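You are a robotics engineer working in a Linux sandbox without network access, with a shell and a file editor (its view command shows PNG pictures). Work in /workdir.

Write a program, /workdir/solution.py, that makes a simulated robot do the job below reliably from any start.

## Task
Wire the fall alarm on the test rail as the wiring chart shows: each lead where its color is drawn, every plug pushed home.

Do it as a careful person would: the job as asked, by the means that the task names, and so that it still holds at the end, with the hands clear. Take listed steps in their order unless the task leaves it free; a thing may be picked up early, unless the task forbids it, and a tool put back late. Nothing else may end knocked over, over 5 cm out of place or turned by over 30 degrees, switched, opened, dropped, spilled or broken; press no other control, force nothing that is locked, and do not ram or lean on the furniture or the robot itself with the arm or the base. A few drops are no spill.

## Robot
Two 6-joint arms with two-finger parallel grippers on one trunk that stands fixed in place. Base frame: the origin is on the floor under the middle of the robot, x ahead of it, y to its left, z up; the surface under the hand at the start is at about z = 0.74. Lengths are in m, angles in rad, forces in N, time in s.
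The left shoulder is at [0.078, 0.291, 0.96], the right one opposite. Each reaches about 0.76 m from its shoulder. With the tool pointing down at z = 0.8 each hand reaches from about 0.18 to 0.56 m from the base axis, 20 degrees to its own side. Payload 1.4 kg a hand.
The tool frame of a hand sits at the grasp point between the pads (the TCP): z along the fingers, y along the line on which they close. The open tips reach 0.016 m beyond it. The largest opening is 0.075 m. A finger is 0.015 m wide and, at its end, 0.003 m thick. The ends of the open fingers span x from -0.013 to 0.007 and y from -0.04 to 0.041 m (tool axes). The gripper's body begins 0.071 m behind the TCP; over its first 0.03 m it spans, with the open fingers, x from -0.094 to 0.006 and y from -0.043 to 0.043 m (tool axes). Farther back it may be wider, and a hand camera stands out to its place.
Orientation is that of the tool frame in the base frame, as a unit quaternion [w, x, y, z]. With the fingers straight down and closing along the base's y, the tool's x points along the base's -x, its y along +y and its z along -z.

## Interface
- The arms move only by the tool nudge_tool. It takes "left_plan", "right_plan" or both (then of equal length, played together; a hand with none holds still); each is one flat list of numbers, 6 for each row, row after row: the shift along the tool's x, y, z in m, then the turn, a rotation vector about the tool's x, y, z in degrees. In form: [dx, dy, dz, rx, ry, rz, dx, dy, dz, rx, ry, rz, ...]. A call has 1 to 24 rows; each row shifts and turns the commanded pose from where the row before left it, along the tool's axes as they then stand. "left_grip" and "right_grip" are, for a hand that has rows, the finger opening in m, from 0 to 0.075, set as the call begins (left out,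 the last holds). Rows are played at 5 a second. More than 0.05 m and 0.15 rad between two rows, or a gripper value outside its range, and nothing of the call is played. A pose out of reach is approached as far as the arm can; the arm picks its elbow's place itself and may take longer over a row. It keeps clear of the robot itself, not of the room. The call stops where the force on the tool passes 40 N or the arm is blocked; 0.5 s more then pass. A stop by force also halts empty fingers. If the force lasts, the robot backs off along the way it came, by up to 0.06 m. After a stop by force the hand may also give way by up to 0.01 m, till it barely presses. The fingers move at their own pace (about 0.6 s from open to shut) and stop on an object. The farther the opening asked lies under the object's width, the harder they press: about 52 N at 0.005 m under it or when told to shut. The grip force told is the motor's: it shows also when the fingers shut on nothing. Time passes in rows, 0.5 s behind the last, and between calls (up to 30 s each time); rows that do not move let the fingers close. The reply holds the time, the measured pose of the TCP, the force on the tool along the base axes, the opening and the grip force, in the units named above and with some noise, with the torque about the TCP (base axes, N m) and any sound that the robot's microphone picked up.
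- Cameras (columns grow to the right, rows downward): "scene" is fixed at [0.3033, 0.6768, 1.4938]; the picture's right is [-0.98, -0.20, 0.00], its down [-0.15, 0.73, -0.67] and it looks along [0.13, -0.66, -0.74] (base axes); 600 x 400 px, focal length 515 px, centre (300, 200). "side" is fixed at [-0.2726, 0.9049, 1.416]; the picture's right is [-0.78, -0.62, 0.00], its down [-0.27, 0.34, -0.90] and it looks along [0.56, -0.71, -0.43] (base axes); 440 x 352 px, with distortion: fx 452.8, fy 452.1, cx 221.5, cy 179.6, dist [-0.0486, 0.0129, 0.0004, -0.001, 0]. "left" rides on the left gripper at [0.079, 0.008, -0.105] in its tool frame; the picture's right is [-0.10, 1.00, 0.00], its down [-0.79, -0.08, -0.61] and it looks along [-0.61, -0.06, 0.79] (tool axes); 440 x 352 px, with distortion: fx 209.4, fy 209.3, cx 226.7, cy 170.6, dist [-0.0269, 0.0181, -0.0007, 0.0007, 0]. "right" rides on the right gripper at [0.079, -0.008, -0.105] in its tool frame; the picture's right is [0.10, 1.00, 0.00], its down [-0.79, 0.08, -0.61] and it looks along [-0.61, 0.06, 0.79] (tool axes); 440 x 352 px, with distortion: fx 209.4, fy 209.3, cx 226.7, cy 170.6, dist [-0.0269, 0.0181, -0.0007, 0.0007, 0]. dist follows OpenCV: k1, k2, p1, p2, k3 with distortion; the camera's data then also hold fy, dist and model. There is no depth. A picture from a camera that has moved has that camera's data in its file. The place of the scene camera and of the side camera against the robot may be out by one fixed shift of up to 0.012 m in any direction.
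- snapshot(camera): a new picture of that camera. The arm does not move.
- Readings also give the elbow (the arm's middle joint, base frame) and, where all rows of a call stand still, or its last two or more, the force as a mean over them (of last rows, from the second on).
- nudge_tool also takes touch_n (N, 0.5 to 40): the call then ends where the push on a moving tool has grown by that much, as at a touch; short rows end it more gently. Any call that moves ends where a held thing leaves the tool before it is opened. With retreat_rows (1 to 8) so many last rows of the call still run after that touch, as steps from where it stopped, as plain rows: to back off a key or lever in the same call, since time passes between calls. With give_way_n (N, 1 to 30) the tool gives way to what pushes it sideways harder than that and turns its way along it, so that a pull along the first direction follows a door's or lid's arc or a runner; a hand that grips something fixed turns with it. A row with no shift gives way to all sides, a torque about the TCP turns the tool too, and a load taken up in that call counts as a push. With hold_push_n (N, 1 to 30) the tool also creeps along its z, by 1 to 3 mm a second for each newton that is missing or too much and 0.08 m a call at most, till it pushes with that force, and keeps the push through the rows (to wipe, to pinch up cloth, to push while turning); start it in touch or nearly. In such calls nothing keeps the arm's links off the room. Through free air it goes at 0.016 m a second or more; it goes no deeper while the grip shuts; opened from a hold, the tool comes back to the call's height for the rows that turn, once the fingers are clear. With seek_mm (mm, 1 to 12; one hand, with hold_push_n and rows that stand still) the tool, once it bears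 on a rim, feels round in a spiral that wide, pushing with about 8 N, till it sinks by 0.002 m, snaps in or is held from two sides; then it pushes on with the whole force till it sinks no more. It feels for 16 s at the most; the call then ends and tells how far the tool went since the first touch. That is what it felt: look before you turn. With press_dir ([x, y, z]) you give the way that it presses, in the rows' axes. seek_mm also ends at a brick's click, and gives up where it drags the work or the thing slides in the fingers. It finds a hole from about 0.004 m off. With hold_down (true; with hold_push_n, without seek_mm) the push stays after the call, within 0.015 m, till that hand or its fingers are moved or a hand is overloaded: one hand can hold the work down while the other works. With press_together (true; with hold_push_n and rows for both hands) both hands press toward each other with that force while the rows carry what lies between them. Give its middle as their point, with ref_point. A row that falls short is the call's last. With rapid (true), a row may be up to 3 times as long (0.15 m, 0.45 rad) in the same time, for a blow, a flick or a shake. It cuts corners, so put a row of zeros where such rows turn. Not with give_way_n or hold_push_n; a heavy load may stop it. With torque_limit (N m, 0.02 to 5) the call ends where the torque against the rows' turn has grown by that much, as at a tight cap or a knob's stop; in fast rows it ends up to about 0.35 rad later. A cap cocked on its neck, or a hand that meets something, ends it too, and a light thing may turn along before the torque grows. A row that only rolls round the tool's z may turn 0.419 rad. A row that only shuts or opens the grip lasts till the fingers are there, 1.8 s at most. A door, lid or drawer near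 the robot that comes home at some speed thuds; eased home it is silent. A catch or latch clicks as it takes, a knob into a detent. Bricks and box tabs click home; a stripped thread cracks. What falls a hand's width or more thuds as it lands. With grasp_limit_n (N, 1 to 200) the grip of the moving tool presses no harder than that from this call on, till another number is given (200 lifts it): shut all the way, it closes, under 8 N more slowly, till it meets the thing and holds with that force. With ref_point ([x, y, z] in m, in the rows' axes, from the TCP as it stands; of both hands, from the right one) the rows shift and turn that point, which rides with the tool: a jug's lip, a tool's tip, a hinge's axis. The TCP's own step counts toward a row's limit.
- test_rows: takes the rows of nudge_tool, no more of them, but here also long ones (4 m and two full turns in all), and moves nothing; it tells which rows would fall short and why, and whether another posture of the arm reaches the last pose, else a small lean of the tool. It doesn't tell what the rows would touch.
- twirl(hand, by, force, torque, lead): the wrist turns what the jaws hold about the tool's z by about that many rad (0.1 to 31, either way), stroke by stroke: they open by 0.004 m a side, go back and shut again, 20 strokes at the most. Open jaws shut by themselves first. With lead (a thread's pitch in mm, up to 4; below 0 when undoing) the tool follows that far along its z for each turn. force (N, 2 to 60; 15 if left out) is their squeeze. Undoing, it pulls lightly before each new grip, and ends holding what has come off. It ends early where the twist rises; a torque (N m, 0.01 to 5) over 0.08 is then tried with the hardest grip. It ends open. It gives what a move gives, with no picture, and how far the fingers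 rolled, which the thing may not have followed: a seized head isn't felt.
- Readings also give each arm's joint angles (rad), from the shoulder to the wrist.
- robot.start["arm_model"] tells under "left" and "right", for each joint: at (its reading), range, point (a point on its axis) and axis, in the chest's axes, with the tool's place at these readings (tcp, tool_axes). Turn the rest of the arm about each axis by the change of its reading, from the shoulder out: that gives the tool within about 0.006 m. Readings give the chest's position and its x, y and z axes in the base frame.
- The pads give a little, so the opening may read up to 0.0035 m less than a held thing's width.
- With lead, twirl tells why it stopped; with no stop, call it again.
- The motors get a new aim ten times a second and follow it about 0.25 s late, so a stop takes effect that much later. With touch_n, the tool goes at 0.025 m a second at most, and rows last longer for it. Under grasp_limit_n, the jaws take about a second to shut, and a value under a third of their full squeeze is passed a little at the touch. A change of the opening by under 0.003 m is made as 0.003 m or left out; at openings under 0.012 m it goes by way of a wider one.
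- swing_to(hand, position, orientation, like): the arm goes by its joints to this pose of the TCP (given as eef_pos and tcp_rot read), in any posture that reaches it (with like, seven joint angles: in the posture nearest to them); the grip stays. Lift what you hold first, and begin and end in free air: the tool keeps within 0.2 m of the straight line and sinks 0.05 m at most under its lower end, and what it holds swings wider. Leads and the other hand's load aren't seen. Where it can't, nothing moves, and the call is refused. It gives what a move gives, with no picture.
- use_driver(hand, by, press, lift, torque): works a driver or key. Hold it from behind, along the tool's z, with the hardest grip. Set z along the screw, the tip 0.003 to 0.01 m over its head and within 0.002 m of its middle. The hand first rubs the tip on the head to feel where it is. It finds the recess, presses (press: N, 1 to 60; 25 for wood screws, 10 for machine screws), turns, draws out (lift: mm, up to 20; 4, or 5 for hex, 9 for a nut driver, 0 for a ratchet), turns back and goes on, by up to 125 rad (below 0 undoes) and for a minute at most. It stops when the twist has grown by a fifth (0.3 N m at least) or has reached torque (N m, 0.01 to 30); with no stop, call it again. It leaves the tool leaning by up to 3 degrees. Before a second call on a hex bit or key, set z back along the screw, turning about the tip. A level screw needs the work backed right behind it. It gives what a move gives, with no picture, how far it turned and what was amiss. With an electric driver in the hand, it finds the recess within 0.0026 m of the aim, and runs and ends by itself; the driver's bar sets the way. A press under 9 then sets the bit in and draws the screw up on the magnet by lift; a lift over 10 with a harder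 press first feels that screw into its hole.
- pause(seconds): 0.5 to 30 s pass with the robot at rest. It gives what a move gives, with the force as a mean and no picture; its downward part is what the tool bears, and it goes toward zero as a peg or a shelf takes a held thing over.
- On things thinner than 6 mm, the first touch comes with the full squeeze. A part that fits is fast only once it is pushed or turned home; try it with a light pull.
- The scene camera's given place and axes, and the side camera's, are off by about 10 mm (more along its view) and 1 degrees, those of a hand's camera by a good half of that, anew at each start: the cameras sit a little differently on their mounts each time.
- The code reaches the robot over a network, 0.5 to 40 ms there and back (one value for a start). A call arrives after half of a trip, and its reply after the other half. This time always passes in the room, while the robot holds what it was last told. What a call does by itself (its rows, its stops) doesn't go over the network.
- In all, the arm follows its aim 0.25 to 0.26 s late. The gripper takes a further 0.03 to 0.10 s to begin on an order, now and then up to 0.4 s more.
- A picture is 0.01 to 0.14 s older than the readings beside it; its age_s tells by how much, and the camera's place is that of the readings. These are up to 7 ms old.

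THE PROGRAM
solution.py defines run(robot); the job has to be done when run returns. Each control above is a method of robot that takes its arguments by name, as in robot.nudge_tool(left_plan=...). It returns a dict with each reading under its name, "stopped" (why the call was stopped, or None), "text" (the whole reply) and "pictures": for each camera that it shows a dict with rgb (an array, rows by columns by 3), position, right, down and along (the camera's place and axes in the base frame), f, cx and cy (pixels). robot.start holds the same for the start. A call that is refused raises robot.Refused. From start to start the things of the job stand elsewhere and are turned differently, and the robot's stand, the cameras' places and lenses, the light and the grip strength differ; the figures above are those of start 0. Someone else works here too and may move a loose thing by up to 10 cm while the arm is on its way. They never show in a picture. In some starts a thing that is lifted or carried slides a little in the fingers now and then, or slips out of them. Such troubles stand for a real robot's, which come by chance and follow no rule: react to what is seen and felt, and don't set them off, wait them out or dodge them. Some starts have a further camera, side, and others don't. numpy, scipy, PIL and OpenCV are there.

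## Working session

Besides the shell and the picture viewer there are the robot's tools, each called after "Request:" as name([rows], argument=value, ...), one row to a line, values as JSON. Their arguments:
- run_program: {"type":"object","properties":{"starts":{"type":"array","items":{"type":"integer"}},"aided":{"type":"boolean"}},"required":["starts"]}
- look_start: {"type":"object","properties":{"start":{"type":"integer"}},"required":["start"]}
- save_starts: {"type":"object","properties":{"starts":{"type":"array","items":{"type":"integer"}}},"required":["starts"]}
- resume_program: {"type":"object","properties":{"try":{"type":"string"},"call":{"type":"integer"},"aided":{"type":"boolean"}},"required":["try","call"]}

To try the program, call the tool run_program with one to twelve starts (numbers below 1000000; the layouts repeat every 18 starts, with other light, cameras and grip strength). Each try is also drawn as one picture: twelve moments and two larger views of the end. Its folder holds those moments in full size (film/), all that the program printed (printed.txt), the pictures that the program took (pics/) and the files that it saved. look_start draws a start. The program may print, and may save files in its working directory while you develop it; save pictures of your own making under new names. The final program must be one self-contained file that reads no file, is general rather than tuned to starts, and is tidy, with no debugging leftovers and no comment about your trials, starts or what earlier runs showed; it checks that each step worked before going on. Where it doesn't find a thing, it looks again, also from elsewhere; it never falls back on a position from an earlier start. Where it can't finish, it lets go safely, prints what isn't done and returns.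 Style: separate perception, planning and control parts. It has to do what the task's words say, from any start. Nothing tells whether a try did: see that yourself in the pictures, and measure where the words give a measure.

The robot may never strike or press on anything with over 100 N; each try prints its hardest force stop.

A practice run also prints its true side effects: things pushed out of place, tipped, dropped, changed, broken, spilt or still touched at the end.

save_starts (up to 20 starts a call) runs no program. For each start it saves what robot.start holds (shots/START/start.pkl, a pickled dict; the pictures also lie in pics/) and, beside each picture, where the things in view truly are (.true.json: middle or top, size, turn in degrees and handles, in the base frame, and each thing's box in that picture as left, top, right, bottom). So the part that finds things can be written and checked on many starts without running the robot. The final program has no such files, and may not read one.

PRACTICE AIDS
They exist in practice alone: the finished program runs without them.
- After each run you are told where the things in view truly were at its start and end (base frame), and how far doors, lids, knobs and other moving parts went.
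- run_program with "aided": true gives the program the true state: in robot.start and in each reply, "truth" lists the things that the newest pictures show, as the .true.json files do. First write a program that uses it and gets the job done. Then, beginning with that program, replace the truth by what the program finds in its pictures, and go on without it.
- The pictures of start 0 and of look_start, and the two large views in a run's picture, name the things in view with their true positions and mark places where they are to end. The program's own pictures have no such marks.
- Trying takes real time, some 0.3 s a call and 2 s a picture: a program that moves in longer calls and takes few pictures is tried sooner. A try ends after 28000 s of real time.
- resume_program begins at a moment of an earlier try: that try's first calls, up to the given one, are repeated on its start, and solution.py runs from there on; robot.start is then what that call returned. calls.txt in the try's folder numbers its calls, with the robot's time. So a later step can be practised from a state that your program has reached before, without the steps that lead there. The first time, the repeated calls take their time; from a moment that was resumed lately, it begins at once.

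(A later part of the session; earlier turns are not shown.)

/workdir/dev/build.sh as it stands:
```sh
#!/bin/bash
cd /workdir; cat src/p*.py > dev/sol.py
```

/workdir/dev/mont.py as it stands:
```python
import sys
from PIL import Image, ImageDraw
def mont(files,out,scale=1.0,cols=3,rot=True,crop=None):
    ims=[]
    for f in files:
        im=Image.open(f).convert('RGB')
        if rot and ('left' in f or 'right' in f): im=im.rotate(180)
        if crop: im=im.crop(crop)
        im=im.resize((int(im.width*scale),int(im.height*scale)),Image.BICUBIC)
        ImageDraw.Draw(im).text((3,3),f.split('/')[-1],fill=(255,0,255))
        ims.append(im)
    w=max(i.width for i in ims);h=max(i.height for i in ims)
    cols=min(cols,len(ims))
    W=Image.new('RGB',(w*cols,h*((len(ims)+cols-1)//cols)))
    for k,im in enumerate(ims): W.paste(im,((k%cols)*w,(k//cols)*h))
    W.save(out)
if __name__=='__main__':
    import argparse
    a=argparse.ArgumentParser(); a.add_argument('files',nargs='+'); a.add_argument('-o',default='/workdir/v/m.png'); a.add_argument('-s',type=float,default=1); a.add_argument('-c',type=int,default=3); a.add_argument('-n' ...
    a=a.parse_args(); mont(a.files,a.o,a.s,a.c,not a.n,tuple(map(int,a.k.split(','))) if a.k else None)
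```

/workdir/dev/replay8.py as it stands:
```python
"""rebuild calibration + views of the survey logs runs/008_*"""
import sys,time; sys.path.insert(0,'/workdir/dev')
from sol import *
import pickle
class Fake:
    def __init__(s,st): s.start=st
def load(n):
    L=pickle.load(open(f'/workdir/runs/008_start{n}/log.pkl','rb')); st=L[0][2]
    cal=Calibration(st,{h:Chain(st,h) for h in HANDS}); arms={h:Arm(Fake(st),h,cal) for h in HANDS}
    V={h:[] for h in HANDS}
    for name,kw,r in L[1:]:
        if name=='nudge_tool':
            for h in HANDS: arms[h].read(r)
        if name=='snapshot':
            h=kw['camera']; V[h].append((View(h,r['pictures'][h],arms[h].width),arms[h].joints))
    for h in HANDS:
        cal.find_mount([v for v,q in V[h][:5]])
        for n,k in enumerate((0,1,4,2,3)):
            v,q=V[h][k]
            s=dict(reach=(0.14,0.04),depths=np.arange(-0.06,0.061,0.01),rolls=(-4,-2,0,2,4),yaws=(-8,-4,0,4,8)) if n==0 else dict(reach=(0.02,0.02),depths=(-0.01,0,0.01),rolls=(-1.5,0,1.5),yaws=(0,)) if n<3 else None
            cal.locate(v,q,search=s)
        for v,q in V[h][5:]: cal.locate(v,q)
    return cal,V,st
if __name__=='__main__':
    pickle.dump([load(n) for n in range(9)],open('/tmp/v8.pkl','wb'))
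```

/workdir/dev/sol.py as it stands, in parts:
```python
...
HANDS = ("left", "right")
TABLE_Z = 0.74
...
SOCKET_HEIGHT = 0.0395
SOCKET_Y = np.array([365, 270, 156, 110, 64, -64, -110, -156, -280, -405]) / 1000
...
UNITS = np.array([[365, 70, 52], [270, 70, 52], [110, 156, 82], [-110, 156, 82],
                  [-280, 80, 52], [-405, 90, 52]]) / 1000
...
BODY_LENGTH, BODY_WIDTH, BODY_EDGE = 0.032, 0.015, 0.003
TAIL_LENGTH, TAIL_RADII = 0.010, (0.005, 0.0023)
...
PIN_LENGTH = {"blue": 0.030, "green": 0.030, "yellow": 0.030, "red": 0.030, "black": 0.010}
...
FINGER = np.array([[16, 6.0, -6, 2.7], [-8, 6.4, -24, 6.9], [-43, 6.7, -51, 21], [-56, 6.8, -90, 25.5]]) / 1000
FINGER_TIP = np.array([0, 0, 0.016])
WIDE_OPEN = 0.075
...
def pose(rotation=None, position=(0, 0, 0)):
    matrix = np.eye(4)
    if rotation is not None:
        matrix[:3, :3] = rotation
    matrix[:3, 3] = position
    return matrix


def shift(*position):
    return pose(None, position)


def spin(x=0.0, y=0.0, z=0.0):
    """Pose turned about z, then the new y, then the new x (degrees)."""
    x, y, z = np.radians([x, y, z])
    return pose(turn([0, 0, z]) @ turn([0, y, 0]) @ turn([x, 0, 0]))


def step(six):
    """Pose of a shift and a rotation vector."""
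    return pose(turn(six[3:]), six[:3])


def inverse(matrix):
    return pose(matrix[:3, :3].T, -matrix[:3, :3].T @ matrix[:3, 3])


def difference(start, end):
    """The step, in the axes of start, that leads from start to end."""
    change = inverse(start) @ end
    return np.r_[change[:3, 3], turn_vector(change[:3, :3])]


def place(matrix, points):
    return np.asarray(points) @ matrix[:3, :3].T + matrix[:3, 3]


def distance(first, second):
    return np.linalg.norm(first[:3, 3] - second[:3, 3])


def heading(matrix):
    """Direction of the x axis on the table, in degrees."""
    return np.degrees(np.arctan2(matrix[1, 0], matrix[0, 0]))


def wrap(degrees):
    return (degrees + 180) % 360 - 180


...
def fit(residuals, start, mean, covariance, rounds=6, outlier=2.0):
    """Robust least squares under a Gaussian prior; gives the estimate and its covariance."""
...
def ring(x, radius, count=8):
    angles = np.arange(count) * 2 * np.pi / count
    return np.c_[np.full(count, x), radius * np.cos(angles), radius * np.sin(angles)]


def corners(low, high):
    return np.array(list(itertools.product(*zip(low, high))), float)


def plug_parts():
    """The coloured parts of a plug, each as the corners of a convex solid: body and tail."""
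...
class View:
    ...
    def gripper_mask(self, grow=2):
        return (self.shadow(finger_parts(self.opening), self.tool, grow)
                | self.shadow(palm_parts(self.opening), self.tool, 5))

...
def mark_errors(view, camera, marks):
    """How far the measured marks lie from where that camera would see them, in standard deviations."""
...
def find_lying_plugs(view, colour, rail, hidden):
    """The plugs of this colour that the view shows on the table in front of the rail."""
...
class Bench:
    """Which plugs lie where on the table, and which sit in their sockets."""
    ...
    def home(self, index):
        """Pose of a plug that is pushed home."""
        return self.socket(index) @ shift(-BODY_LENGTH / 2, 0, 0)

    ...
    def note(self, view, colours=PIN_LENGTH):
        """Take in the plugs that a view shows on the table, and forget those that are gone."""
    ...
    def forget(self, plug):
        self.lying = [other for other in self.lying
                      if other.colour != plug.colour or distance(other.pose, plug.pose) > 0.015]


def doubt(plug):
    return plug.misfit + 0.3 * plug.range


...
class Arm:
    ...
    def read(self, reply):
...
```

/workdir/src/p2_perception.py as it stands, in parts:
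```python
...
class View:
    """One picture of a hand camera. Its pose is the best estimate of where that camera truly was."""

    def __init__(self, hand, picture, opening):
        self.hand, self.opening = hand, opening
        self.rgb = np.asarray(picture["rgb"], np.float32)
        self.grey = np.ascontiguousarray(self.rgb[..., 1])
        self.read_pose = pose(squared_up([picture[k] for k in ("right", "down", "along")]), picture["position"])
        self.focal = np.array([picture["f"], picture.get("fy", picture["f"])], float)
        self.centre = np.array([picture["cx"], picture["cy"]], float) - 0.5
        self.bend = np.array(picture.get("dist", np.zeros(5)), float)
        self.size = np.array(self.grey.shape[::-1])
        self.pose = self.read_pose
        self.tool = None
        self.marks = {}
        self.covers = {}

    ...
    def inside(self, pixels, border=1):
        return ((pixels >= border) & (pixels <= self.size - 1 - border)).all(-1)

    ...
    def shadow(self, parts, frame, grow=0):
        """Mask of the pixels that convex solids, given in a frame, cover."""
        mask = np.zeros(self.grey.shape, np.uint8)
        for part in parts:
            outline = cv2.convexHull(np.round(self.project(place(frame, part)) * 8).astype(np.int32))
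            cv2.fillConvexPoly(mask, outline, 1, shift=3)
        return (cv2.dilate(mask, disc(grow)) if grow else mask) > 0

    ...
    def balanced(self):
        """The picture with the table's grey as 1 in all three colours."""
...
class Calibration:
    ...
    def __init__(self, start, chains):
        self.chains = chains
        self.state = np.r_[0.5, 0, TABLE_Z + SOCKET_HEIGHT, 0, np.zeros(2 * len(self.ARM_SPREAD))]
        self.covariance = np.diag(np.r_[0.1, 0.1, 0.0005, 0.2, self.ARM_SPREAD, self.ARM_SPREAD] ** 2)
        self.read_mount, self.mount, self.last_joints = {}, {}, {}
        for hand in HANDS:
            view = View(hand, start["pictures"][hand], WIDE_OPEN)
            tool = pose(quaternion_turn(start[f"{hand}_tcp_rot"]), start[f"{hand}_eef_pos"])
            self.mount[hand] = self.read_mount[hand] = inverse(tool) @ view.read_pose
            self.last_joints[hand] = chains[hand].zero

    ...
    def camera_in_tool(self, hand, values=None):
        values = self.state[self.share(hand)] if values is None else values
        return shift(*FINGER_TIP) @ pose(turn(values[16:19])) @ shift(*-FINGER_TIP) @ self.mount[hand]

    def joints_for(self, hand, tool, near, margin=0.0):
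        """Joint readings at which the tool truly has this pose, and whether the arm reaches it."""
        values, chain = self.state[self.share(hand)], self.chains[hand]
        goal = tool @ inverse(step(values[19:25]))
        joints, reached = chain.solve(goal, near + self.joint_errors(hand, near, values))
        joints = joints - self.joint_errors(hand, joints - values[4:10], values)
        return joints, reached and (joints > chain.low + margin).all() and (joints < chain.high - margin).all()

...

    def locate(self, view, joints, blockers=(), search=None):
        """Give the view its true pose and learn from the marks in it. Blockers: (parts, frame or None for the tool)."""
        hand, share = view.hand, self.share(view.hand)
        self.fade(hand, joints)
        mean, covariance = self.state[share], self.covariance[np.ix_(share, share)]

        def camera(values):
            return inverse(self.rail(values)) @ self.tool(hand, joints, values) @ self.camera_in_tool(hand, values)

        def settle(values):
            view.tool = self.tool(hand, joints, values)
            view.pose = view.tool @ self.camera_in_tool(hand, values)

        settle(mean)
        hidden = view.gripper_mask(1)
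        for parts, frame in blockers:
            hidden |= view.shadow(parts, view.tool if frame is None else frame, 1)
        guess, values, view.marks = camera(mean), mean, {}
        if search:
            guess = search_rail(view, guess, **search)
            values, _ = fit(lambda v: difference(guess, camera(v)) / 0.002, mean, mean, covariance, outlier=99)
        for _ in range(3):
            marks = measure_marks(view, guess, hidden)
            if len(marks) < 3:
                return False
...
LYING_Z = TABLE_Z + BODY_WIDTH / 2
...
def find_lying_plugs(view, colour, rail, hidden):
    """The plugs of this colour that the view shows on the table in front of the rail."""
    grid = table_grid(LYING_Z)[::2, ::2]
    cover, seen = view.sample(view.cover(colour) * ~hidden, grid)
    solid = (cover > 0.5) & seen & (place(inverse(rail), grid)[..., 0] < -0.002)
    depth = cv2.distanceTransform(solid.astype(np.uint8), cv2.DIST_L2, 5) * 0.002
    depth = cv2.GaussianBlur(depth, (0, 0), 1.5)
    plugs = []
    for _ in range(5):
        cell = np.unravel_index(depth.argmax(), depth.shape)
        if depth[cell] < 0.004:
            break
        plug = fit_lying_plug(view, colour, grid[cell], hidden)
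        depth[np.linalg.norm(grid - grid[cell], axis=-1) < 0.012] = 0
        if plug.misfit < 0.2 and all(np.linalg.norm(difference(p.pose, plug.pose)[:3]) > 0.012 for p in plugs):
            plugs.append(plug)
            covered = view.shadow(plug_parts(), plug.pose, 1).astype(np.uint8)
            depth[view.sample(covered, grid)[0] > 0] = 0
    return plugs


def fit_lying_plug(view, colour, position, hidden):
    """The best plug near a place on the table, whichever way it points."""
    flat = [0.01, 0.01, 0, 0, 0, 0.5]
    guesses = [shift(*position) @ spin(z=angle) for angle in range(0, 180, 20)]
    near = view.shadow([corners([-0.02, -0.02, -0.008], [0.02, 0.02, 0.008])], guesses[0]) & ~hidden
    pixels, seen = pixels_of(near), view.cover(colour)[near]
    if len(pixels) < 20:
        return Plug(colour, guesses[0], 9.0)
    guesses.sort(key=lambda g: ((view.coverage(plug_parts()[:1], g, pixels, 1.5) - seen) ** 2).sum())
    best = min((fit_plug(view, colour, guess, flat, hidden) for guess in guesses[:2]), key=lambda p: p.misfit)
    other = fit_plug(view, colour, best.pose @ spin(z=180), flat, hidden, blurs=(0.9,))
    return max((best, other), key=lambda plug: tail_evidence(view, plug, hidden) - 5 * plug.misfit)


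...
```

```bash
cd /workdir; cat > src/p5_planning.py <<'E'


# ======================================================================================
# Planning
# ======================================================================================

PICK_OPENING = 0.027
WORK_TILT = 40          # the fingers point forward by this much, so that the palm passes over the units
HOVER = 0.045           # height above a grasp from which the hand looks and comes down
CARRY_Z = 0.818         # a plug carried this high passes over the seated ones
RUN_IN = 0.055          # length of the straight way to a socket's mouth
LEAD_REACH = 0.30       # how far from its seated mate a plug may be put down


def hand_pose(position, yaw=0.0, tilt=0.0, lean=0.0):
    """Tool pose with the fingers down, tilted toward the heading and leaning about it (degrees)."""
    return shift(*position) @ spin(z=yaw) @ spin(x=lean) @ spin(y=-tilt) @ spin(y=180)


def hand_points(opening):
    """Points on the outside of the fingers, the palm and the camera (tool frame)."""
    zs = np.linspace(FINGER[-1, 0], FINGER[0, 0], 10)
    near, far, thick = (np.interp(zs, FINGER[::-1, 0], FINGER[::-1, column]) for column in (1, 2, 3))
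    fingers = [np.c_[x, side * (opening / 2 + y), zs] for side in (1, -1)
               for x, y in ((near, thick), ((near + far) / 2, 0.6 * thick), (far, np.minimum(thick, 0.004)))]
    palm = [ring(z, 1.0, 16)[:, [1, 2, 0]] * [0.051, 0.045, 1] + [-0.044, 0, 0] for z in (-0.066, -0.09, -0.12, -0.16)]
    camera = corners([0.059, -0.026, -0.128], [0.099, 0.026, -0.088])
    return np.vstack(fingers + palm + [camera])


def plug_points(colour):
    half = np.array([BODY_LENGTH, BODY_WIDTH, BODY_WIDTH]) / 2
    return np.vstack([corners(-half, half), [half[0] + PIN_LENGTH[colour], 0, 0]])


def box_distance(points, low, high):
    """Least distance of points from a box; below zero where some are inside."""
    beyond = np.maximum(np.subtract(low, points), np.subtract(points, high))
    return (np.linalg.norm(np.maximum(beyond, 0), axis=-1) + np.minimum(beyond.max(-1), 0)).min()


@dataclass(frozen=True)
class Grip:
    """A way to take a lying plug by its sides."""
    hand: str
    tilt: float = WORK_TILT
    lean: float = 0.0
    flip: float = 0.0       # 180 where the fingers point at the plug's tail

    @property
    def fit_for_work(self):
        return self.tilt == WORK_TILT and not self.flip

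    def tool(self, plug, opening, height=0.0):
        """Tool pose with the fingertips round the plug and just clear of the table, or that much farther back."""
        frame = plug @ spin(z=self.flip) @ spin(x=self.lean)
        tool = hand_pose([0.001, 0, 0], tilt=self.tilt) @ shift(*-FINGER_TIP)
        half = np.array([FINGER[0, 1], opening / 2 + FINGER[0, 3], 0])
        lowest = place(frame @ tool, FINGER_TIP + corners(-half, half))[:, 2].min()
        gap = 0.0025 * max(1 - abs(self.lean) / 20, 0.2)
        return frame @ shift(0, 0, height + (TABLE_Z + gap - lowest) / frame[2, 2]) @ tool


class Planner:
    """Chooses plugs, grips, resting places and routes."""

    UNIT_DEPTH = 0.07
    DOME = ([0.005, -0.305, 0], [0.055, -0.255, 0.09])
    STAND = ([-0.3, -0.45, 0.0], [0.17, 0.45, 0.92])

    def __init__(self, calibration, bench):
        self.calibration, self.bench = calibration, bench

    def clearance(self, points):
        """Least distance of points from the units, the seated plugs and the robot's stand."""
        boxes = [([0, middle - width / 2, -0.05], [self.UNIT_DEPTH, middle + width / 2, top])
                 for middle, width, top in UNITS] + [self.DOME]
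        boxes += [([-BODY_LENGTH - TAIL_LENGTH, SOCKET_Y[index] - 0.008, -0.008], [0, SOCKET_Y[index] + 0.008, 0.008])
                  for index in self.bench.seated]
        low, high = np.array(boxes).transpose(1, 0, 2)[:, :, None]
        return min(box_distance(place(inverse(self.calibration.rail()), points), low, high),
                   box_distance(points, *self.STAND))

    def reach(self, hand, tool, margin=0.06):
        """Joint angles for a tool pose well inside the arm's range, or None."""
        joints, reached = self.calibration.joints_for(hand, tool, self.calibration.chains[hand].zero, margin)
        return joints if reached and joints[2] > 0.85 else None

    # ---- which plug, which hand ----

    def next_job(self, wiring, setbacks):
        """The plug and socket to join next: plugs near the rail first, before seated ones hang over them."""
        to_rail = inverse(self.calibration.rail())

        def cost(job):
            plug, socket = job
            others = [place(to_rail, other.pose[:3, 3]) for other in self.bench.lying if other is not plug]
            covered = sum(np.clip(1.6 + x / 0.08, 0, 1) * np.clip(2 - abs(y - SOCKET_Y[socket]) / 0.035, 0, 1)
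                          for x, y, _ in others)
            return (-10 * place(to_rail, plug.pose[:3, 3])[0] + 0.5 * covered + 2 * doubt(plug)
                    + 0.5 * distance(plug.pose, self.bench.socket(socket)) + 0.4 * setbacks[plug.colour])

        return min(((plug, socket) for plug in self.bench.lying for socket, colour in enumerate(wiring)
                    if colour == plug.colour and socket not in self.bench.seated), key=cost, default=None)

    def plugging_hands(self, socket):
        """The hands that can push a plug into this socket, the nearer one first."""
        hands = HANDS if self.bench.socket(socket)[1, 3] > 0 else HANDS[::-1]
        tool = self.bench.home(socket) @ hand_pose([-0.009, 0, 0.011], tilt=WORK_TILT)
        return [hands[0]] + [hand for hand in hands[1:] if self.reach(hand, tool) is not None]

    def grip_room(self, grip, plug):
        """How much room the hand has as it takes the plug this way; far below zero where it is out of reach."""
        tools = [grip.tool(plug, PICK_OPENING, height) for height in (0, HOVER / 2, HOVER)]
        room = self.clearance(np.vstack([place(tool, hand_points(PICK_OPENING)) for tool in tools]))
        if room > -0.01 and all(self.reach(grip.hand, tool) is not None for tool in tools[::2]):
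            return room
        return -1.0

    def choose_grip(self, plug, hands, direct=True):
        """The best grip on a plug, if possible one in which one of these hands can push it in at once."""
        def cost(grip):
            ready = direct and grip.fit_for_work and grip.hand in hands
            return (abs(grip.lean) / 8) ** 2 / 2 + (0 if ready else 3 + grip.flip / 180 + abs(grip.tilt - 20) / 80)

        grips = [Grip(*choice) for choice in itertools.product(
            dict.fromkeys([*hands, *HANDS]), (WORK_TILT, 20, 0), (0, 6, -6, 12, -12, 17, -17, 22, -22, 28, -28), (0, 180))]
        best, least = None, np.inf
        for grip in sorted(grips, key=cost):
            if cost(grip) >= least:
                break
            room = self.grip_room(grip, plug.pose)
            total = cost(grip) + (max(0.006 - room, 0) / 0.0015) ** 2
            if room > -0.002 and total < least:
                best, least = grip, total
        return best

    def resting_place(self, plug, hand, held, taker):
        """Where a hand can lay its plug so that the taker finds it easy to pick up for pushing in."""
        rail = self.calibration.rail()
        mates = [self.bench.home(index) for index, colour in self.bench.seated.items() if colour == plug.colour]
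        mates = mates or [other.pose for other in self.bench.lying if other.colour == plug.colour]

        def cost(rest):
            crowd = sum(max(1 - distance(rest, other.pose) / 0.08, 0) for other in self.bench.lying)
            stretch = sum(max(distance(rest, mate) - LEAD_REACH, 0) for mate in mates)
            return (3 * distance(rest, plug.pose) + abs(wrap(heading(rest) - heading(plug.pose))) / 200
                    + abs(heading(rest)) / 150 + 6 * crowd + 40 * stretch)

        rests = [shift(*place(rail, [x, y, 0])[:2], LYING_Z) @ spin(z=angle) for x in (-0.085, -0.11, -0.14, -0.17)
                 for y in np.arange(-0.42, 0.4, 0.03) for angle in range(-90, 91, 15)]
        for rest in sorted(rests, key=cost):
            tool = rest @ inverse(held)
            if (self.clearance(place(tool, hand_points(PICK_OPENING))) > 0.012
                    and all(self.reach(hand, shift(0, 0, height) @ tool) is not None for height in (0, HOVER))
                    and all(self.grip_room(Grip(taker), rest @ spin(z=swing)) > 0.006 for swing in (-25, 25))):
                return rest
        return None

    # ---- routes ----

    def straight(self, hand, start, end):
        """Joint path on which the TCP runs straight between two postures."""
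        first, last = (self.calibration.tool(hand, joints) for joints in (start, end))
        count = int(np.ceil(max(distance(first, last) / 0.04, np.abs(end - start).max() / 0.2, 1)))
        path = []
        for share in np.arange(1, count) / count:
            joints = start + (end - start) * share
            tool = self.calibration.tool(hand, joints)
            tool[:3, 3] = first[:3, 3] + (last[:3, 3] - first[:3, 3]) * share
            on_line, reached = self.calibration.joints_for(hand, tool, joints)
            path.append(on_line if reached else joints)
        return path + [end]

    def route(self, hand, start, goal, points):
        """Joint path to a tool pose that keeps these points of the hand clear of the rail and the table."""
        def solve(tool):
            return self.calibration.joints_for(hand, tool, self.calibration.chains[hand].zero)[0]

        def room(postures):
            swept = np.vstack([place(self.calibration.tool(hand, joints), points) for joints in postures])
            return min(self.clearance(swept), swept[:, 2].min() - TABLE_Z - 0.035)

        ends, end = [self.calibration.tool(hand, start), goal], solve(goal)
        wanted = min(0.018, room([start, end]) - 0.002)
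        best = None
        for back, rise in ((0, None), (0, 0.0), (0.03, 0.0), (0, 0.04), (0.05, 0.04), (0.02, 0.09), (0.02, 0.15)):
            top = max(tool[2, 3] for tool in ends) + (rise or 0)
            vias = [] if rise is None else [solve(shift(-back, 0, top - tool[2, 3]) @ tool) for tool in ends]
            stops = [start, *vias, end]
            path = [joints for pair in zip(stops, stops[1:]) for joints in self.straight(hand, *pair)]
            found = room([between for a, b in zip([start] + path, path) for between in ((a + b) / 2, b)])
            if best is None or found > best[0]:
                best = found, path
            if found >= wanted:
                break
        return best[1]
E
python3 - <<'E'
s=open('/workdir/src/p2_perception.py').read()
s=s.replace('''    def locate(self, view, joints, blockers=(), search=None):
        """Give the view its true pose and learn from the marks in it. Blockers: (parts, frame or None for the tool)."""
        hand, share = view.hand, self.share(view.hand)
''','''    def settle(self, view):
        """Give the view the pose that follows from its joint readings."""
        view.tool = self.tool(view.hand, view.joints)
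        view.pose = view.tool @ self.camera_in_tool(view.hand)

    def locate(self, view, blockers=(), search=None):
        """Give the view its true pose and learn from the marks in it. Blockers: (parts, frame) of what hides marks."""
        hand, joints, share = view.hand, view.joints, self.share(view.hand)
''')
s=s.replace('''        def settle(values):
            view.tool = self.tool(hand, joints, values)
            view.pose = view.tool @ self.camera_in_tool(hand, values)

        settle(mean)
''','''        self.settle(view)
''').replace("        settle(values)\n","        self.settle(view)\n").replace("view.tool if frame is None else frame","frame")
s=s.replace('''    def __init__(self, hand, picture, opening):
        self.hand, self.opening = hand, opening''','''    def __init__(self, hand, picture, joints, opening):
        self.hand, self.joints, self.opening = hand, joints, opening''').replace('View(hand, start["pictures"][hand], WIDE_OPEN)','View(hand, start["pictures"][hand], chains[hand].zero, WIDE_OPEN)')
s=s.replace('''        if plug.misfit < 0.2 and all(np.linalg.norm(difference(p.pose, plug.pose)[:3]) > 0.012 for p in plugs):''','''        if plug.misfit < 0.2 and stands_out(view, plug, hidden) and all(distance(p.pose, plug.pose) > 0.012 for p in plugs):''')
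s=s.replace('''def fit_lying_plug(''','''def stands_out(view, plug, hidden):
    """Whether a plug has light table around it, unlike a chance patch of something large and dark."""
    inner, outer = (view.shadow(plug_parts(), plug.pose, grow) for grow in (2, 7))
    around = outer & ~inner & ~hidden
    return around.sum() > 20 and np.percentile(view.balanced()[around].max(1), 25) > 0.5


def fit_lying_plug(''')
open('/workdir/src/p2_perception.py','w').write(s)
s=open('/workdir/dev/replay8.py').read()
s=s.replace("View(h,r['pictures'][h],arms[h].width)","View(h,r['pictures'][h],arms[h].joints,arms[h].width)").replace("cal.locate(v,q,search=s)","cal.locate(v,search=s)").replace("        for v,q in V[h][5:]: cal.locate(v,q)\n","        for v,q in V[h][:5]: cal.settle(v)\n        for v,q in V[h][5:]: cal.locate(v)\n")
open('/workdir/dev/replay8.py','w').write(s)
E
./dev/build.sh; python3 dev/replay8.py
cat > /tmp/t.py <<'E'
import sys,time; sys.path.insert(0,'/workdir/dev')
from sol import *
import pickle,json
np.set_printoptions(suppress=True,linewidth=220,precision=2)
D=pickle.load(open('/tmp/v8.pkl','rb'))
W='blue green blue green yellow yellow red black red black'.split()
for n,(cal,V,st) in enumerate(D):
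    b=Bench(cal); t=time.time()
    for h in HANDS:
        for v,q in V[h][:5]: b.note(v)
    pl=Planner(cal,b); print('start',n,len(b.lying),cal.state[:2])
    o=''
    while True:
        j=pl.next_job(W,Counter())
        if j is None: break
        p,s=j; r=inverse(cal.rail())@p.pose; t=time.time()
        hs=pl.plugging_hands(s); g=pl.choose_grip(p,hs)
        o+=' | %s(%d,%d,%d)>%d '%(p.colour[:3],r[0,3]*1e3,r[1,3]*1e3,heading(r),s)
        b.forget(p)
        if g is None: o+='NONE'
        else:
            o+='%s t%d l%d %s r%d'%(g.hand[0],g.tilt,g.lean,'F' if g.flip else '',pl.grip_room(g,p.pose)*1e3)
            if not(g.fit_for_work and g.hand in hs):
                held=inverse(g.tool(p.pose,0.015))@p.pose@spin(x=g.lean*(-1 if g.flip else 1))
                R=pl.resting_place(p,g.hand,held,hs[0])
                if R is None: o+=' NOREST'
                else: r=inverse(cal.rail())@R; o+=' rest(%d,%d,%d) %.1fs'%(r[0,3]*1e3,r[1,3]*1e3,heading(r),time.time()-t)
        b.seated[s]=p.colour
    print(o)
E
python3 /tmp/t.py
```

```text
start 0 11 [0.54 0.02]
 | gre(-37,156,-85)>1 l t40 l12  r14 | red(-39,-29,-111)>8 r t40 l-6 F r11 NOREST | bla(-24,-141,88)>9 r t20 l-17  r7 rest(-85,-240,0) 0.2s | bla(-75,-140,89)>7 r t40 l0  r7 | red(-84,-10,-110)>6 l t40 l6  r7 | gre(-87,151,-85)>3 l t40 l0  r27 | yel(-186,-56,80)>5 r t40 l0  r115 | blu(-194,115,-51)>2 l t40 l0  r47 | blu(-233,84,-51)>0 l t40 l0  r7 | yel(-235,-50,79)>4 r t40 l0  r70
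start 1 12 [ 0.54 -0.01]
 | gre(-28,157,-92)>1 l t40 l22  r5 | red(-26,-103,-92)>8 r t0 l17  r8 rest(-170,-240,-2) 0.2s | bla(-43,-194,93)>9 r t40 l-6  r7 | red(-77,-101,-93)>6 r t0 l0  r34 rest(-170,-240,-2) 0.1s | bla(-93,-196,92)>7 r t40 l0  r26 | gre(-78,160,-92)>3 l t40 l0  r5 | blu(-125,28,-88)>0 l t40 l0  r52 | yel(-147,-106,52)>5 r t40 l0  r88 | yel(-188,-77,53)>4 r t40 l0  r67 | blu(-175,27,-87)>2 l t40 l0  r97
start 2 10 [0.49 0.02]
 | gre(-14,208,-114)>3 l t0 l17  r6 rest(-85,149,-59) 0.2s | red(-41,-65,-101)>6 l t0 l12  r17 rest(-110,29,0) 0.2s | gre(-54,235,-112)>1 l t0 l0  r17 rest(-110,239,0) 0.1s | bla(-91,-227,95)>7 r t40 l0  r45 | red(-93,-57,-100)>8 l t20 l0  r41 rest(-85,-60,0) 0.1s | bla(-141,-232,95)>9 r t40 l0  r56 | blu(-170,104,-102)>2 l t40 l0  r68 | yel(-178,-96,96)>5 r t40 l0  r91 | blu(-219,115,-101)>0 l t40 l0  r56 | yel(-227,-103,96)>4 r t40 l0  r44
start 3 11 [ 0.54 -0.03]
 | gre(-32,160,-97)>1 l t0 l12  r8 rest(-109,89,1) 0.2s | red(-50,-107,-93)>8 r t0 l0  r8 rest(-110,0,1) 0.1s | gre(-81,164,-98)>3 l t40 l6  r4 | bla(-97,-223,93)>9 r t40 l0  r16 | red(-100,-104,-92)>6 r t0 l0  r57 rest(-110,0,1) 0.1s | bla(-146,-226,93)>7 r t40 l0  r63 | yel(-150,-92,69)>5 r t40 l0  r88 | blu(-188,120,-87)>2 l t40 l0  r116 | yel(-196,-77,69)>4 r t40 l0  r83 | blu(-238,118,-87)>0 l t40 l0  r84
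start 4 10 [0.52 0.02]
 | bla(-40,-235,55)>9 r t40 l0  r12 | red(-26,-96,-94)>8 l t20 l17  r6 rest(-139,-30,0) 0.2s | gre(-43,210,-69)>1 l t40 l0  r9 | red(-76,-91,-95)>6 l t40 l0  r28 | bla(-82,-198,50)>7 r t40 l0  r44 | blu(-65,36,-101)>0 l t40 l0  r9 | gre(-90,194,-69)>3 l t40 l0  r31 | blu(-114,46,-101)>2 l t40 l0  r29 | yel(-128,-132,101)>5 r t40 l0  r29 | yel(-177,-139,99)>4 r t40 l0  r83
start 5 13 [0.48 0.08]
 | bla(-46,-250,98)>7 r t40 l-17  r5 | gre(-44,207,-98)>3 l t0 l0  r6 rest(-109,299,0) 0.1s | red(-24,22,-86)>6 l t40 l17  r5 | gre(-94,214,-98)>1 l t40 l-6  r35 | bla(-96,-258,98)>9 r t40 l0  r45 | red(-74,18,-86)>8 l t20 l0  r34 rest(-84,-90,0) 0.1s | blu(-112,58,-94)>2 l t40 l0  r28 | yel(-170,-78,74)>5 r t40 l0  r70 | blu(-162,61,-93)>0 l t40 l0  r78 | yel(-182,-89,73)>4 r t20 l0  r60 rest(-109,-90,0) 0.1s
start 6 11 [ 0.47 -0.07]
 | bla(-14,-224,109)>9 r t40 l17 F r8 NOREST | gre(-39,221,-79)>3 l t40 l6  r12 | red(-38,-108,-89)>6 r t0 l12  r10 rest(-110,-30,0) 0.2s | bla(-61,-240,108)>7 r t20 l0  r6 rest(-85,-240,0) 0.1s | gre(-87,211,-77)>1 l t40 l0  r47 | red(-88,-108,-89)>8 r t0 l0  r17 rest(-109,-60,0) 0.1s | yel(-141,-134,59)>5 r t40 l0  r55 | blu(-141,91,-120)>2 l t40 l0  r36 | yel(-184,-109,60)>4 r t40 l0  r13 | blu(-184,116,-120)>0 l t40 l0  r38
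start 7 11 [ 0.48 -0.08]
 | bla(-37,-233,104)>9 r t0 l-6  r10 rest(-109,59,0) 0.1s | gre(-46,218,-96)>3 l t40 l6  r7 | red(-38,-110,-78)>6 l t40 l6  r7 rest(-84,29,0) 0.1s | gre(-96,223,-96)>1 l t40 l0  r50 | bla(-86,-245,104)>7 r t20 l0  r29 rest(-85,-240,0) 0.1s | red(-87,-120,-78)>8 r t40 l-6  r22 | yel(-146,-43,93)>5 r t40 l0  r64 | blu(-151,144,-68)>2 l t40 l0  r73 | yel(-195,-48,92)>4 r t40 l0  r69 | blu(-198,125,-68)>0 l t40 l0  r25
start 8 12 [ 0.54 -0.  ]
 | bla(-34,-243,66)>9 r t40 l-6  r13 | gre(-34,159,-93)>1 l t40 l12  r4 | red(-28,-108,-89)>8 r t0 l17  r8 rest(-170,-150,3) 0.2s | gre(-77,160,-90)>3 l t40 l0  r7 | red(-78,-109,-89)>6 r t0 l0  r33 rest(-140,-150,3) 0.1s | bla(-79,-222,66)>7 r t40 l0  r23 | blu(-134,127,-114)>0 l t40 l0  r5 | yel(-145,-62,96)>5 r t40 l0  r59 | blu(-141,109,-117)>2 l t40 l0  r16 | yel(-194,-67,96)>4 r t40 l0  r108
```

```bash
cd /workdir; cat > /tmp/t2.py <<'E'
import sys,time; sys.path.insert(0,'/workdir/dev')
from sol import *
import pickle,json
np.set_printoptions(suppress=True,linewidth=220,precision=2)
D=pickle.load(open('/tmp/v8.pkl','rb'))
for n,c in ((8,'blue'),(1,'yellow'),(5,'red')):
    cal,V,st=D[n]
    print(n,np.degrees(cal.state[4:10]),np.degrees(cal.state[25:31]))
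    T=st['truth']['things'] if isinstance(st['truth'],dict) else st['truth']
    print([ (place(inverse(cal.rail()),t['centre'])*1e3).round() for t in T if t['name']==c+' plug'])
    for h in HANDS:
        for k,(v,q) in enumerate(V[h]):
            o=''
            for p in find_lying_plugs(v,c,cal.rail(),v.gripper_mask()):
                r=inverse(cal.rail())@p.pose; o+=' (%d,%d,%d m%.2f r%.2f)'%(r[0,3]*1e3,r[1,3]*1e3,heading(r),p.misfit,p.range)
            if o: print(h,k,len(v.marks),o)
cal=D[7][0]; pl=Planner(cal,Bench(cal))
for y in (-0.33,-0.39):
    rest=shift(*place(cal.rail(),[-0.085,y,0])[:2],LYING_Z)
    g=Grip('right',0); tool=g.tool(rest,0.015)
    print(pl.clearance(place(tool,hand_points(.027))),[np.degrees(cal.joints_for('right',shift(0,0,h)@tool,cal.chains['right'].zero)[0]) for h in (0,.045)],[pl.grip_room(Grip('right'),rest@spin(z=s)) for s in (-25,25)])
E
python3 /tmp/t2.py
```

```text
8 [ 3.32 -1.09  0.42 -6.12  1.33  0.71] [-4.06 -0.28  0.46  1.87 -0.73 -0.21]
[array([-163.,  115.,  -32.]), array([-209.,  137.,  -32.])]
left 0 30  (-132,128,-113 m0.03 r0.31) (-177,148,-113 m0.05 r0.28)
left 1 25  (-132,129,-113 m0.05 r0.32)
left 2 11  (-133,128,-113 m0.02 r0.34) (-178,150,-113 m0.05 r0.32)
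left 3 6  (-133,128,-114 m0.04 r0.39) (-179,149,-114 m0.04 r0.36)
left 4 20  (-134,127,-114 m0.03 r0.36) (-179,148,-114 m0.03 r0.33)
left 6 6  (-133,128,-114 m0.03 r0.27) (-178,150,-115 m0.03 r0.24)
left 7 9  (-134,127,-114 m0.02 r0.23) (-179,148,-114 m0.02 r0.21)
left 8 3  (-133,127,-113 m0.04 r0.21) (-178,149,-114 m0.05 r0.20)
right 1 21  (-141,110,-117 m0.06 r0.34) (-184,136,-115 m0.05 r0.34)
right 2 0  (-141,109,-117 m0.08 r0.41) (-186,132,-117 m0.08 r0.40)
right 6 7  (-184,129,-113 m0.06 r0.49) (-140,107,-110 m0.08 r0.48)
1 [-2.74 -0.5   0.63  2.1  -0.45 -0.72] [ 1.88 -1.18  0.5  -3.11 -0.04  3.4 ]
[array([-185.,  -79.,  -32.]), array([-146., -111.,  -32.])]
left 0 18  (-165,-120,51 m0.02 r0.41) (-203,-89,49 m0.02 r0.38)
left 1 26  (-167,-124,50 m0.02 r0.35) (-206,-92,50 m0.02 r0.32)
left 2 4  (-168,-122,50 m0.04 r0.41) (-206,-91,50 m0.03 r0.38)
left 6 8  (-170,-124,51 m0.05 r0.50) (-208,-92,49 m0.07 r0.47)
right 0 27  (-145,-107,53 m0.03 r0.31) (-185,-77,52 m0.03 r0.29)
right 1 23  (-143,-108,53 m0.03 r0.33) (-184,-78,53 m0.02 r0.30)
right 2 8  (-145,-107,52 m0.04 r0.35) (-185,-77,53 m0.04 r0.33)
right 3 0  (-146,-105,53 m0.05 r0.40) (-186,-74,52 m0.04 r0.40)
right 4 16  (-147,-106,52 m0.03 r0.37) (-188,-77,53 m0.03 r0.37)
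right 6 6  (-185,-78,52 m0.03 r0.31) (-145,-108,53 m0.05 r0.29)
right 7 7  (-145,-107,52 m0.02 r0.24) (-185,-76,52 m0.02 r0.23)
right 8 5  (-145,-107,53 m0.02 r0.21)
right 9 16  (-147,-95,-33 m0.04 r0.17)
5 [-1.62 -0.33  0.32  2.71 -2.35  0.9 ] [ 0.66 -1.15  0.78  0.31  1.   -0.54]
[array([-17.,   3., -33.]), array([-67.,   1., -33.])]
left 0 23  (-32,4,-88 m0.05 r0.35) (-82,3,-88 m0.04 r0.32)
left 1 17  (-34,4,-88 m0.04 r0.34) (-84,2,-88 m0.03 r0.31)
left 2 0  (-35,5,-88 m0.06 r0.38) (-85,4,-87 m0.06 r0.35)
left 3 10  (-33,6,-89 m0.05 r0.45) (-83,5,-88 m0.05 r0.43)
left 4 18  (-34,4,-89 m0.04 r0.42) (-84,3,-89 m0.03 r0.40)
left 5 12  (-33,6,-88 m0.03 r0.35)
left 6 6  (-34,5,-89 m0.05 r0.36)
left 7 13  (-33,5,-88 m0.04 r0.31) (-83,4,-88 m0.03 r0.28)
left 8 7  (-33,5,-88 m0.03 r0.27) (-83,4,-88 m0.02 r0.23)
left 9 13  (-33,5,-88 m0.03 r0.24) (-84,4,-88 m0.02 r0.20)
left 10 21  (-33,6,-87 m0.03 r0.31) (-83,4,-88 m0.03 r0.27)
right 0 16  (-23,21,-86 m0.05 r0.42) (-74,17,-86 m0.05 r0.40)
right 1 24  (-24,19,-86 m0.04 r0.36) (-75,16,-86 m0.04 r0.33)
right 2 10  (-74,18,-86 m0.05 r0.39) (-24,22,-86 m0.14 r0.42)
right 6 7  (-78,21,81 m0.10 r0.48)
right 9 10  (-26,18,-86 m0.04 r0.28) (-76,14,-87 m0.04 r0.24)
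right 10 18  (-26,18,-86 m0.04 r0.36) (-76,15,-86 m0.04 r0.33)
-0.006778263426410365 [array([-14.71,  41.82, 100.39,  36.01,  91.9 , -14.25]), array([-14.71,  36.23,  98.04,  43.97,  91.9 , -14.25])] [np.float64(0.06035205055226947), np.float64(0.060430323863124025)]
-0.006778263426410365 [array([-22.76,  45.25,  93.8 ,  39.08,  91.89, -22.3 ]), array([-22.76,  40.01,  91.41,  46.73,  91.89, -22.3 ])] [np.float64(0.06005615644979115), np.float64(0.06276346169687932)]
```

```bash
cd /workdir; python3 - <<'E'
import json,glob,numpy as np
for s in range(18):
    T={}
    for f in glob.glob(f'shots/{s}/pics/*.true.json'):
        d=json.load(open(f)); d=d['things'] if isinstance(d,dict) else d
        for t in d: T[t['name']]=t
    print(s,[T[k]['size'] for k in ('blue plug','black plug')], [T[k]['size'] for k in ('green lead',)],[k for k in T if 'plug' not in k and 'lead' not in k])
E
cat > /tmp/t3.py <<'E'
import sys,time; sys.path.insert(0,'/workdir/dev')
from sol import *
import pickle,json
np.set_printoptions(suppress=True,linewidth=220,precision=2)
D=pickle.load(open('/tmp/v8.pkl','rb'))
for n,(cal,V,st) in enumerate(D):
    views=[v for h in HANDS for v,q in V[h] if len(v.marks)>=4]
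    N=len(cal.state)
    def res(x):
        out=[]
        for v in views:
            val=x[cal.share(v.hand)].copy(); val[19:]=0
            C=inverse(cal.rail(val))@cal.tool(v.hand,v.joints,val)@cal.camera_in_tool(v.hand,val)
            C[:3,3]/=x[N]
            out.append(mark_errors(v,C,v.marks)/4)
        return np.concatenate(out)
    mean=np.r_[0.5,0,TABLE_Z+SOCKET_HEIGHT,0,np.zeros(N-4),1]
    cov=np.diag(np.r_[.1,.1,.005,.2,cal.ARM_SPREAD,cal.ARM_SPREAD,0.1]**2)
    x,c=fit(res,np.r_[cal.state,1],mean,cov,rounds=6)
    print(n,'scale %.3f+-%.3f'%(x[N],c[N,N]**.5),(x[:3]*1e3).round(),'%.1f'%np.degrees(x[3]),np.degrees(x[4:10]),np.degrees(x[25:31]),'rms %.2f'%(np.sqrt(np.mean(res(x)**2))*4))
E
python3 /tmp/t3.py
```

```text
0 scale 1.000+-0.001 [533.  21. 772.] -0.1 [-0.3  -0.04  0.63 -0.81 -0.96  1.12] [ 0.1   0.05  0.33 -0.53  0.99 -3.48] rms 4.00
1 scale 0.996+-0.001 [533.  -5. 772.] 2.3 [-2.81  0.52  0.22  2.09 -0.78 -1.29] [ 2.12 -0.69  0.66 -3.57 -0.09  3.51] rms 5.08
2 scale 0.989+-0.001 [477.  21. 772.] -0.5 [ 0.15 -0.09  1.25 -1.88 -1.35  1.42] [-0.23 -0.12  2.05 -1.2  -0.11  0.52] rms 6.90
3 scale 0.998+-0.001 [535. -33. 776.] -1.0 [ 1.16  0.15 -0.2  -1.74 -0.24 -3.92] [-0.19  0.23  0.36  0.03  2.67  1.49] rms 4.01
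4 scale 0.998+-0.001 [521.  19. 774.] -0.4 [ 0.25 -0.3   0.59  1.37 -1.23 -0.33] [-0.24  0.25  0.54  2.73  2.18  1.97] rms 4.56
5 scale 0.995+-0.001 [470.  78. 775.] 0.7 [-1.48  0.33  0.32  2.8  -2.62  0.23] [ 0.71 -0.99  1.21 -0.15  0.62 -0.48] rms 3.91
6 scale 0.996+-0.001 [469. -74. 773.] 0.1 [ 0.09 -0.04  1.16  1.13 -0.08 -1.71] [-0.09  0.23  0.69  1.64 -0.72 -2.69] rms 4.21
7 scale 0.996+-0.001 [475. -75. 774.] -0.1 [-0.05 -0.42  1.14 -0.25 -1.04 -2.98] [-0.66  0.2   0.67  0.84 -1.54 -1.61] rms 3.95
8 scale 0.996+-0.001 [539.  -4. 772.] -3.5 [ 3.52 -0.45  0.83 -6.58  1.19  0.67] [-4.13  0.4   0.63  1.72 -1.09 -0.83] rms 4.58Traceback (most recent call last):
  File "<stdin>", line 7, in <module>
KeyError: 'size'
```

```bash
cd /workdir; cat > /tmp/t3.py <<'E'
import sys,time; sys.path.insert(0,'/workdir/dev')
from sol import *
import pickle,json
np.set_printoptions(suppress=True,linewidth=220,precision=2)
D=pickle.load(open('/tmp/v8.pkl','rb'))
S=np.r_[[1e3]*3,[57.3]*3]
for n in (8,0):
    cal,V,st=D[n]
    for h in HANDS:
      for k,(v,q) in enumerate(V[h]):
        if len(v.marks)<10: continue
        C0=inverse(cal.rail())@v.pose
        r=lambda x: mark_errors(v,step(x)@C0,v.marks)
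        x,c=fit(r,np.zeros(6),np.zeros(6),np.diag(np.r_[[.05]*3,[.1,.03,.1]]**2),rounds=10)
        print(n,h,k,len(v.marks),'rms %.2f -> %.2f'%(np.sqrt(np.mean(r(0*x)**2)),np.sqrt(np.mean(r(x)**2))),x*S,np.sqrt(np.diag(c))*S, sorted(int(i) for i in v.marks if i<10))
    print({k:v for k,v in st['pictures']['left'].items() if k!='rgb'})
    print(st['chest position'],st['chest axes'])
E
python3 /tmp/t3.py; python3 dev/mont.py runs/008_start8/pics/00[345]_left.png runs/008_start8/pics/03[3456]_right.png -s 1.6 -c 2 -o v/m.png
```

```text
8 left 0 30 rms 74.51 -> 0.52 [-16.6  -28.06  -0.52  -0.06  -0.11  -3.38] [0.12 0.11 0.1  0.03 0.29 0.04] [0, 1, 2, 3, 4, 5, 6, 7, 8]
8 left 1 25 rms 85.96 -> 0.39 [-16.03 -28.7   -0.78  -0.03  -0.46  -3.47] [0.13 0.11 0.12 0.03 0.38 0.03] [1, 2, 3, 4, 5, 6, 7, 8, 9]
8 left 2 11 rms 71.15 -> 0.40 [-16.11 -28.82   0.07  -0.01  -0.32  -3.37] [0.2  0.18 0.19 0.04 0.58 0.05] [0, 3, 4, 8]
8 left 4 20 rms 73.46 -> 0.44 [-15.38 -27.53   0.23   0.02  -0.35  -3.21] [0.18 0.12 0.16 0.05 0.4  0.06] [0, 1, 2, 3, 4, 5, 6]
8 left 5 13 rms 86.72 -> 0.34 [-14.16 -26.84  -0.38   0.01   0.22  -2.86] [0.42 0.16 0.2  0.05 0.47 0.13] [0, 2, 3, 4]
8 left 9 14 rms 105.64 -> 0.80 [-13.59 -25.59  -0.41   0.01  -0.55  -2.85] [0.12 0.12 0.12 0.04 0.5  0.09] [2, 3, 4, 5, 6, 7]
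8 left 10 20 rms 89.48 -> 0.76 [-14.41 -26.43  -0.32   0.05  -0.23  -2.88] [0.12 0.1  0.1  0.04 0.27 0.05] [1, 2, 3, 4, 5, 6, 7]
8 left 11 14 rms 124.18 -> 0.68 [-15.13 -27.62  -0.21   0.17  -0.09  -2.98] [0.25 0.23 0.32 0.11 0.19 0.08] [5, 6, 7]
8 right 0 18 rms 2.39 -> 0.31 [-1.04 -0.63 -0.36 -0.03  0.07  0.07] [0.15 0.14 0.11 0.03 0.33 0.05] [2, 3, 4, 6, 7, 9]
8 right 1 21 rms 5.67 -> 0.34 [ 0.39 -2.07 -0.22 -0.23  0.06 -0.11] [0.11 0.1  0.09 0.02 0.4  0.03] [1, 2, 3, 5, 6, 7, 8, 9]
8 right 4 15 rms 3.29 -> 0.21 [ 0.74 -0.19  2.04  0.23 -0.34 -0.14] [0.38 0.14 0.28 0.1  0.42 0.14] [5, 6, 7, 8, 9]
8 right 5 11 rms 2.07 -> 0.58 [-0.21 -0.58 -0.02 -0.   -0.17 -0.06] [0.31 0.1  0.16 0.04 0.43 0.09] [6, 7, 8, 9]
8 right 9 13 rms 2.15 -> 0.57 [ 0.26  0.55 -0.03  0.01 -0.22  0.08] [0.14 0.09 0.07 0.04 0.5  0.08] [2, 3, 4, 5, 6, 7]
8 right 10 20 rms 0.55 -> 0.43 [ 0.02  0.08  0.03 -0.03 -0.45 -0.04] [0.1  0.08 0.08 0.03 0.25 0.04] [2, 3, 4, 5, 6, 7, 8]
{'position': array([0.22, 0.16, 1.12]), 'right': array([0.11, 0.99, 0.01]), 'down': array([ 0.79, -0.09,  0.6 ]), 'along': array([ 0.6 , -0.06, -0.8 ]), 'f': 209.4, 'cx': 226.7, 'cy': 170.6, 'fy': 209.3, 'dist': array([-0.03,  0.02, -0.  ,  0.  ,  0.  ]), 'model': 'radial', 'age_s': 0.031}
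[-0.0001, 0.0002, 0.9602] [[1.0, 0.0, 0.0], [0.0, 1.0, 0.0], [0.0, 0.0, 1.0]]
0 left 0 25 rms 6.63 -> 0.36 [ 1.46  2.23 -0.83  0.14 -0.11  0.35] [0.12 0.1  0.1  0.03 0.32 0.04] [0, 1, 2, 3, 4, 5, 6, 7, 8]
0 left 1 18 rms 7.88 -> 0.38 [ 0.86  2.43 -0.54  0.2  -0.48  0.32] [0.14 0.11 0.11 0.02 0.5  0.03] [1, 2, 4, 5, 6, 7, 8, 9]
0 left 4 19 rms 6.67 -> 0.39 [ 2.24  2.13 -0.36  0.08 -0.28  0.44] [0.18 0.12 0.15 0.05 0.44 0.07] [0, 1, 2, 3, 4, 5, 6]
0 left 9 13 rms 17.89 -> 0.69 [ 2.65  4.22 -0.3  -0.   -1.02  0.65] [0.12 0.1  0.08 0.04 0.63 0.09] [2, 3, 4, 5, 6, 7]
0 left 10 20 rms 11.25 -> 0.90 [ 1.8   3.33 -0.33  0.03 -0.37  0.55] [0.11 0.09 0.09 0.03 0.29 0.05] [1, 2, 3, 4, 5, 6, 7]
0 left 11 12 rms 10.93 -> 0.54 [ 0.61  2.68  0.84  0.39 -0.22  0.6 ] [0.57 0.35 0.74 0.17 0.23 0.15] [5, 6, 7]
0 right 0 20 rms 0.89 -> 0.31 [-0.18  0.06 -0.11  0.05 -0.1  -0.  ] [0.15 0.13 0.11 0.03 0.35 0.05] [2, 3, 4, 6, 7, 8, 9]
0 right 1 23 rms 2.21 -> 0.34 [-0.   -0.61 -0.39 -0.12 -0.22 -0.  ] [0.1  0.1  0.08 0.02 0.41 0.02] [0, 1, 2, 3, 4, 5, 6, 7, 8, 9]
0 right 4 15 rms 1.86 -> 0.29 [ 0.35  0.24  1.04  0.21 -0.21 -0.07] [0.21 0.15 0.17 0.06 0.5  0.08] [4, 5, 6, 7, 8, 9]
0 right 5 10 rms 0.72 -> 0.52 [ 0.04  0.07 -0.12 -0.01 -0.28 -0.03] [0.37 0.11 0.18 0.05 0.55 0.11] [6, 7, 8, 9]
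0 right 9 18 rms 1.37 -> 0.69 [ 0.14  0.37 -0.1   0.   -0.18  0.01] [0.09 0.08 0.05 0.02 0.36 0.04] [2, 3, 4, 5, 6, 7, 8]
0 right 10 20 rms 0.86 -> 0.71 [-0.02  0.15 -0.05 -0.03 -0.29 -0.06] [0.11 0.09 0.09 0.03 0.29 0.05] [2, 3, 4, 5, 6, 7, 8]
0 right 11 12 rms 0.46 -> 0.43 [-0.06  0.02  0.1  -0.09 -0.14 -0.06] [0.3  0.21 0.41 0.14 0.25 0.1 ] [3, 4, 5]
{'position': array([0.22, 0.16, 1.12]), 'right': array([0.11, 0.99, 0.  ]), 'down': array([ 0.78, -0.09,  0.61]), 'along': array([ 0.61, -0.06, -0.79]), 'f': 209.4, 'cx': 226.7, 'cy': 170.6, 'fy': 209.3, 'dist': array([-0.03,  0.02, -0.  ,  0.  ,  0.  ]), 'model': 'radial', 'age_s': 0.043}
[0.0002, -0.0001, 0.9601] [[1.0, 0.0, 0.0], [0.0, 1.0, 0.0], [0.0, 0.0, 1.0]]
```

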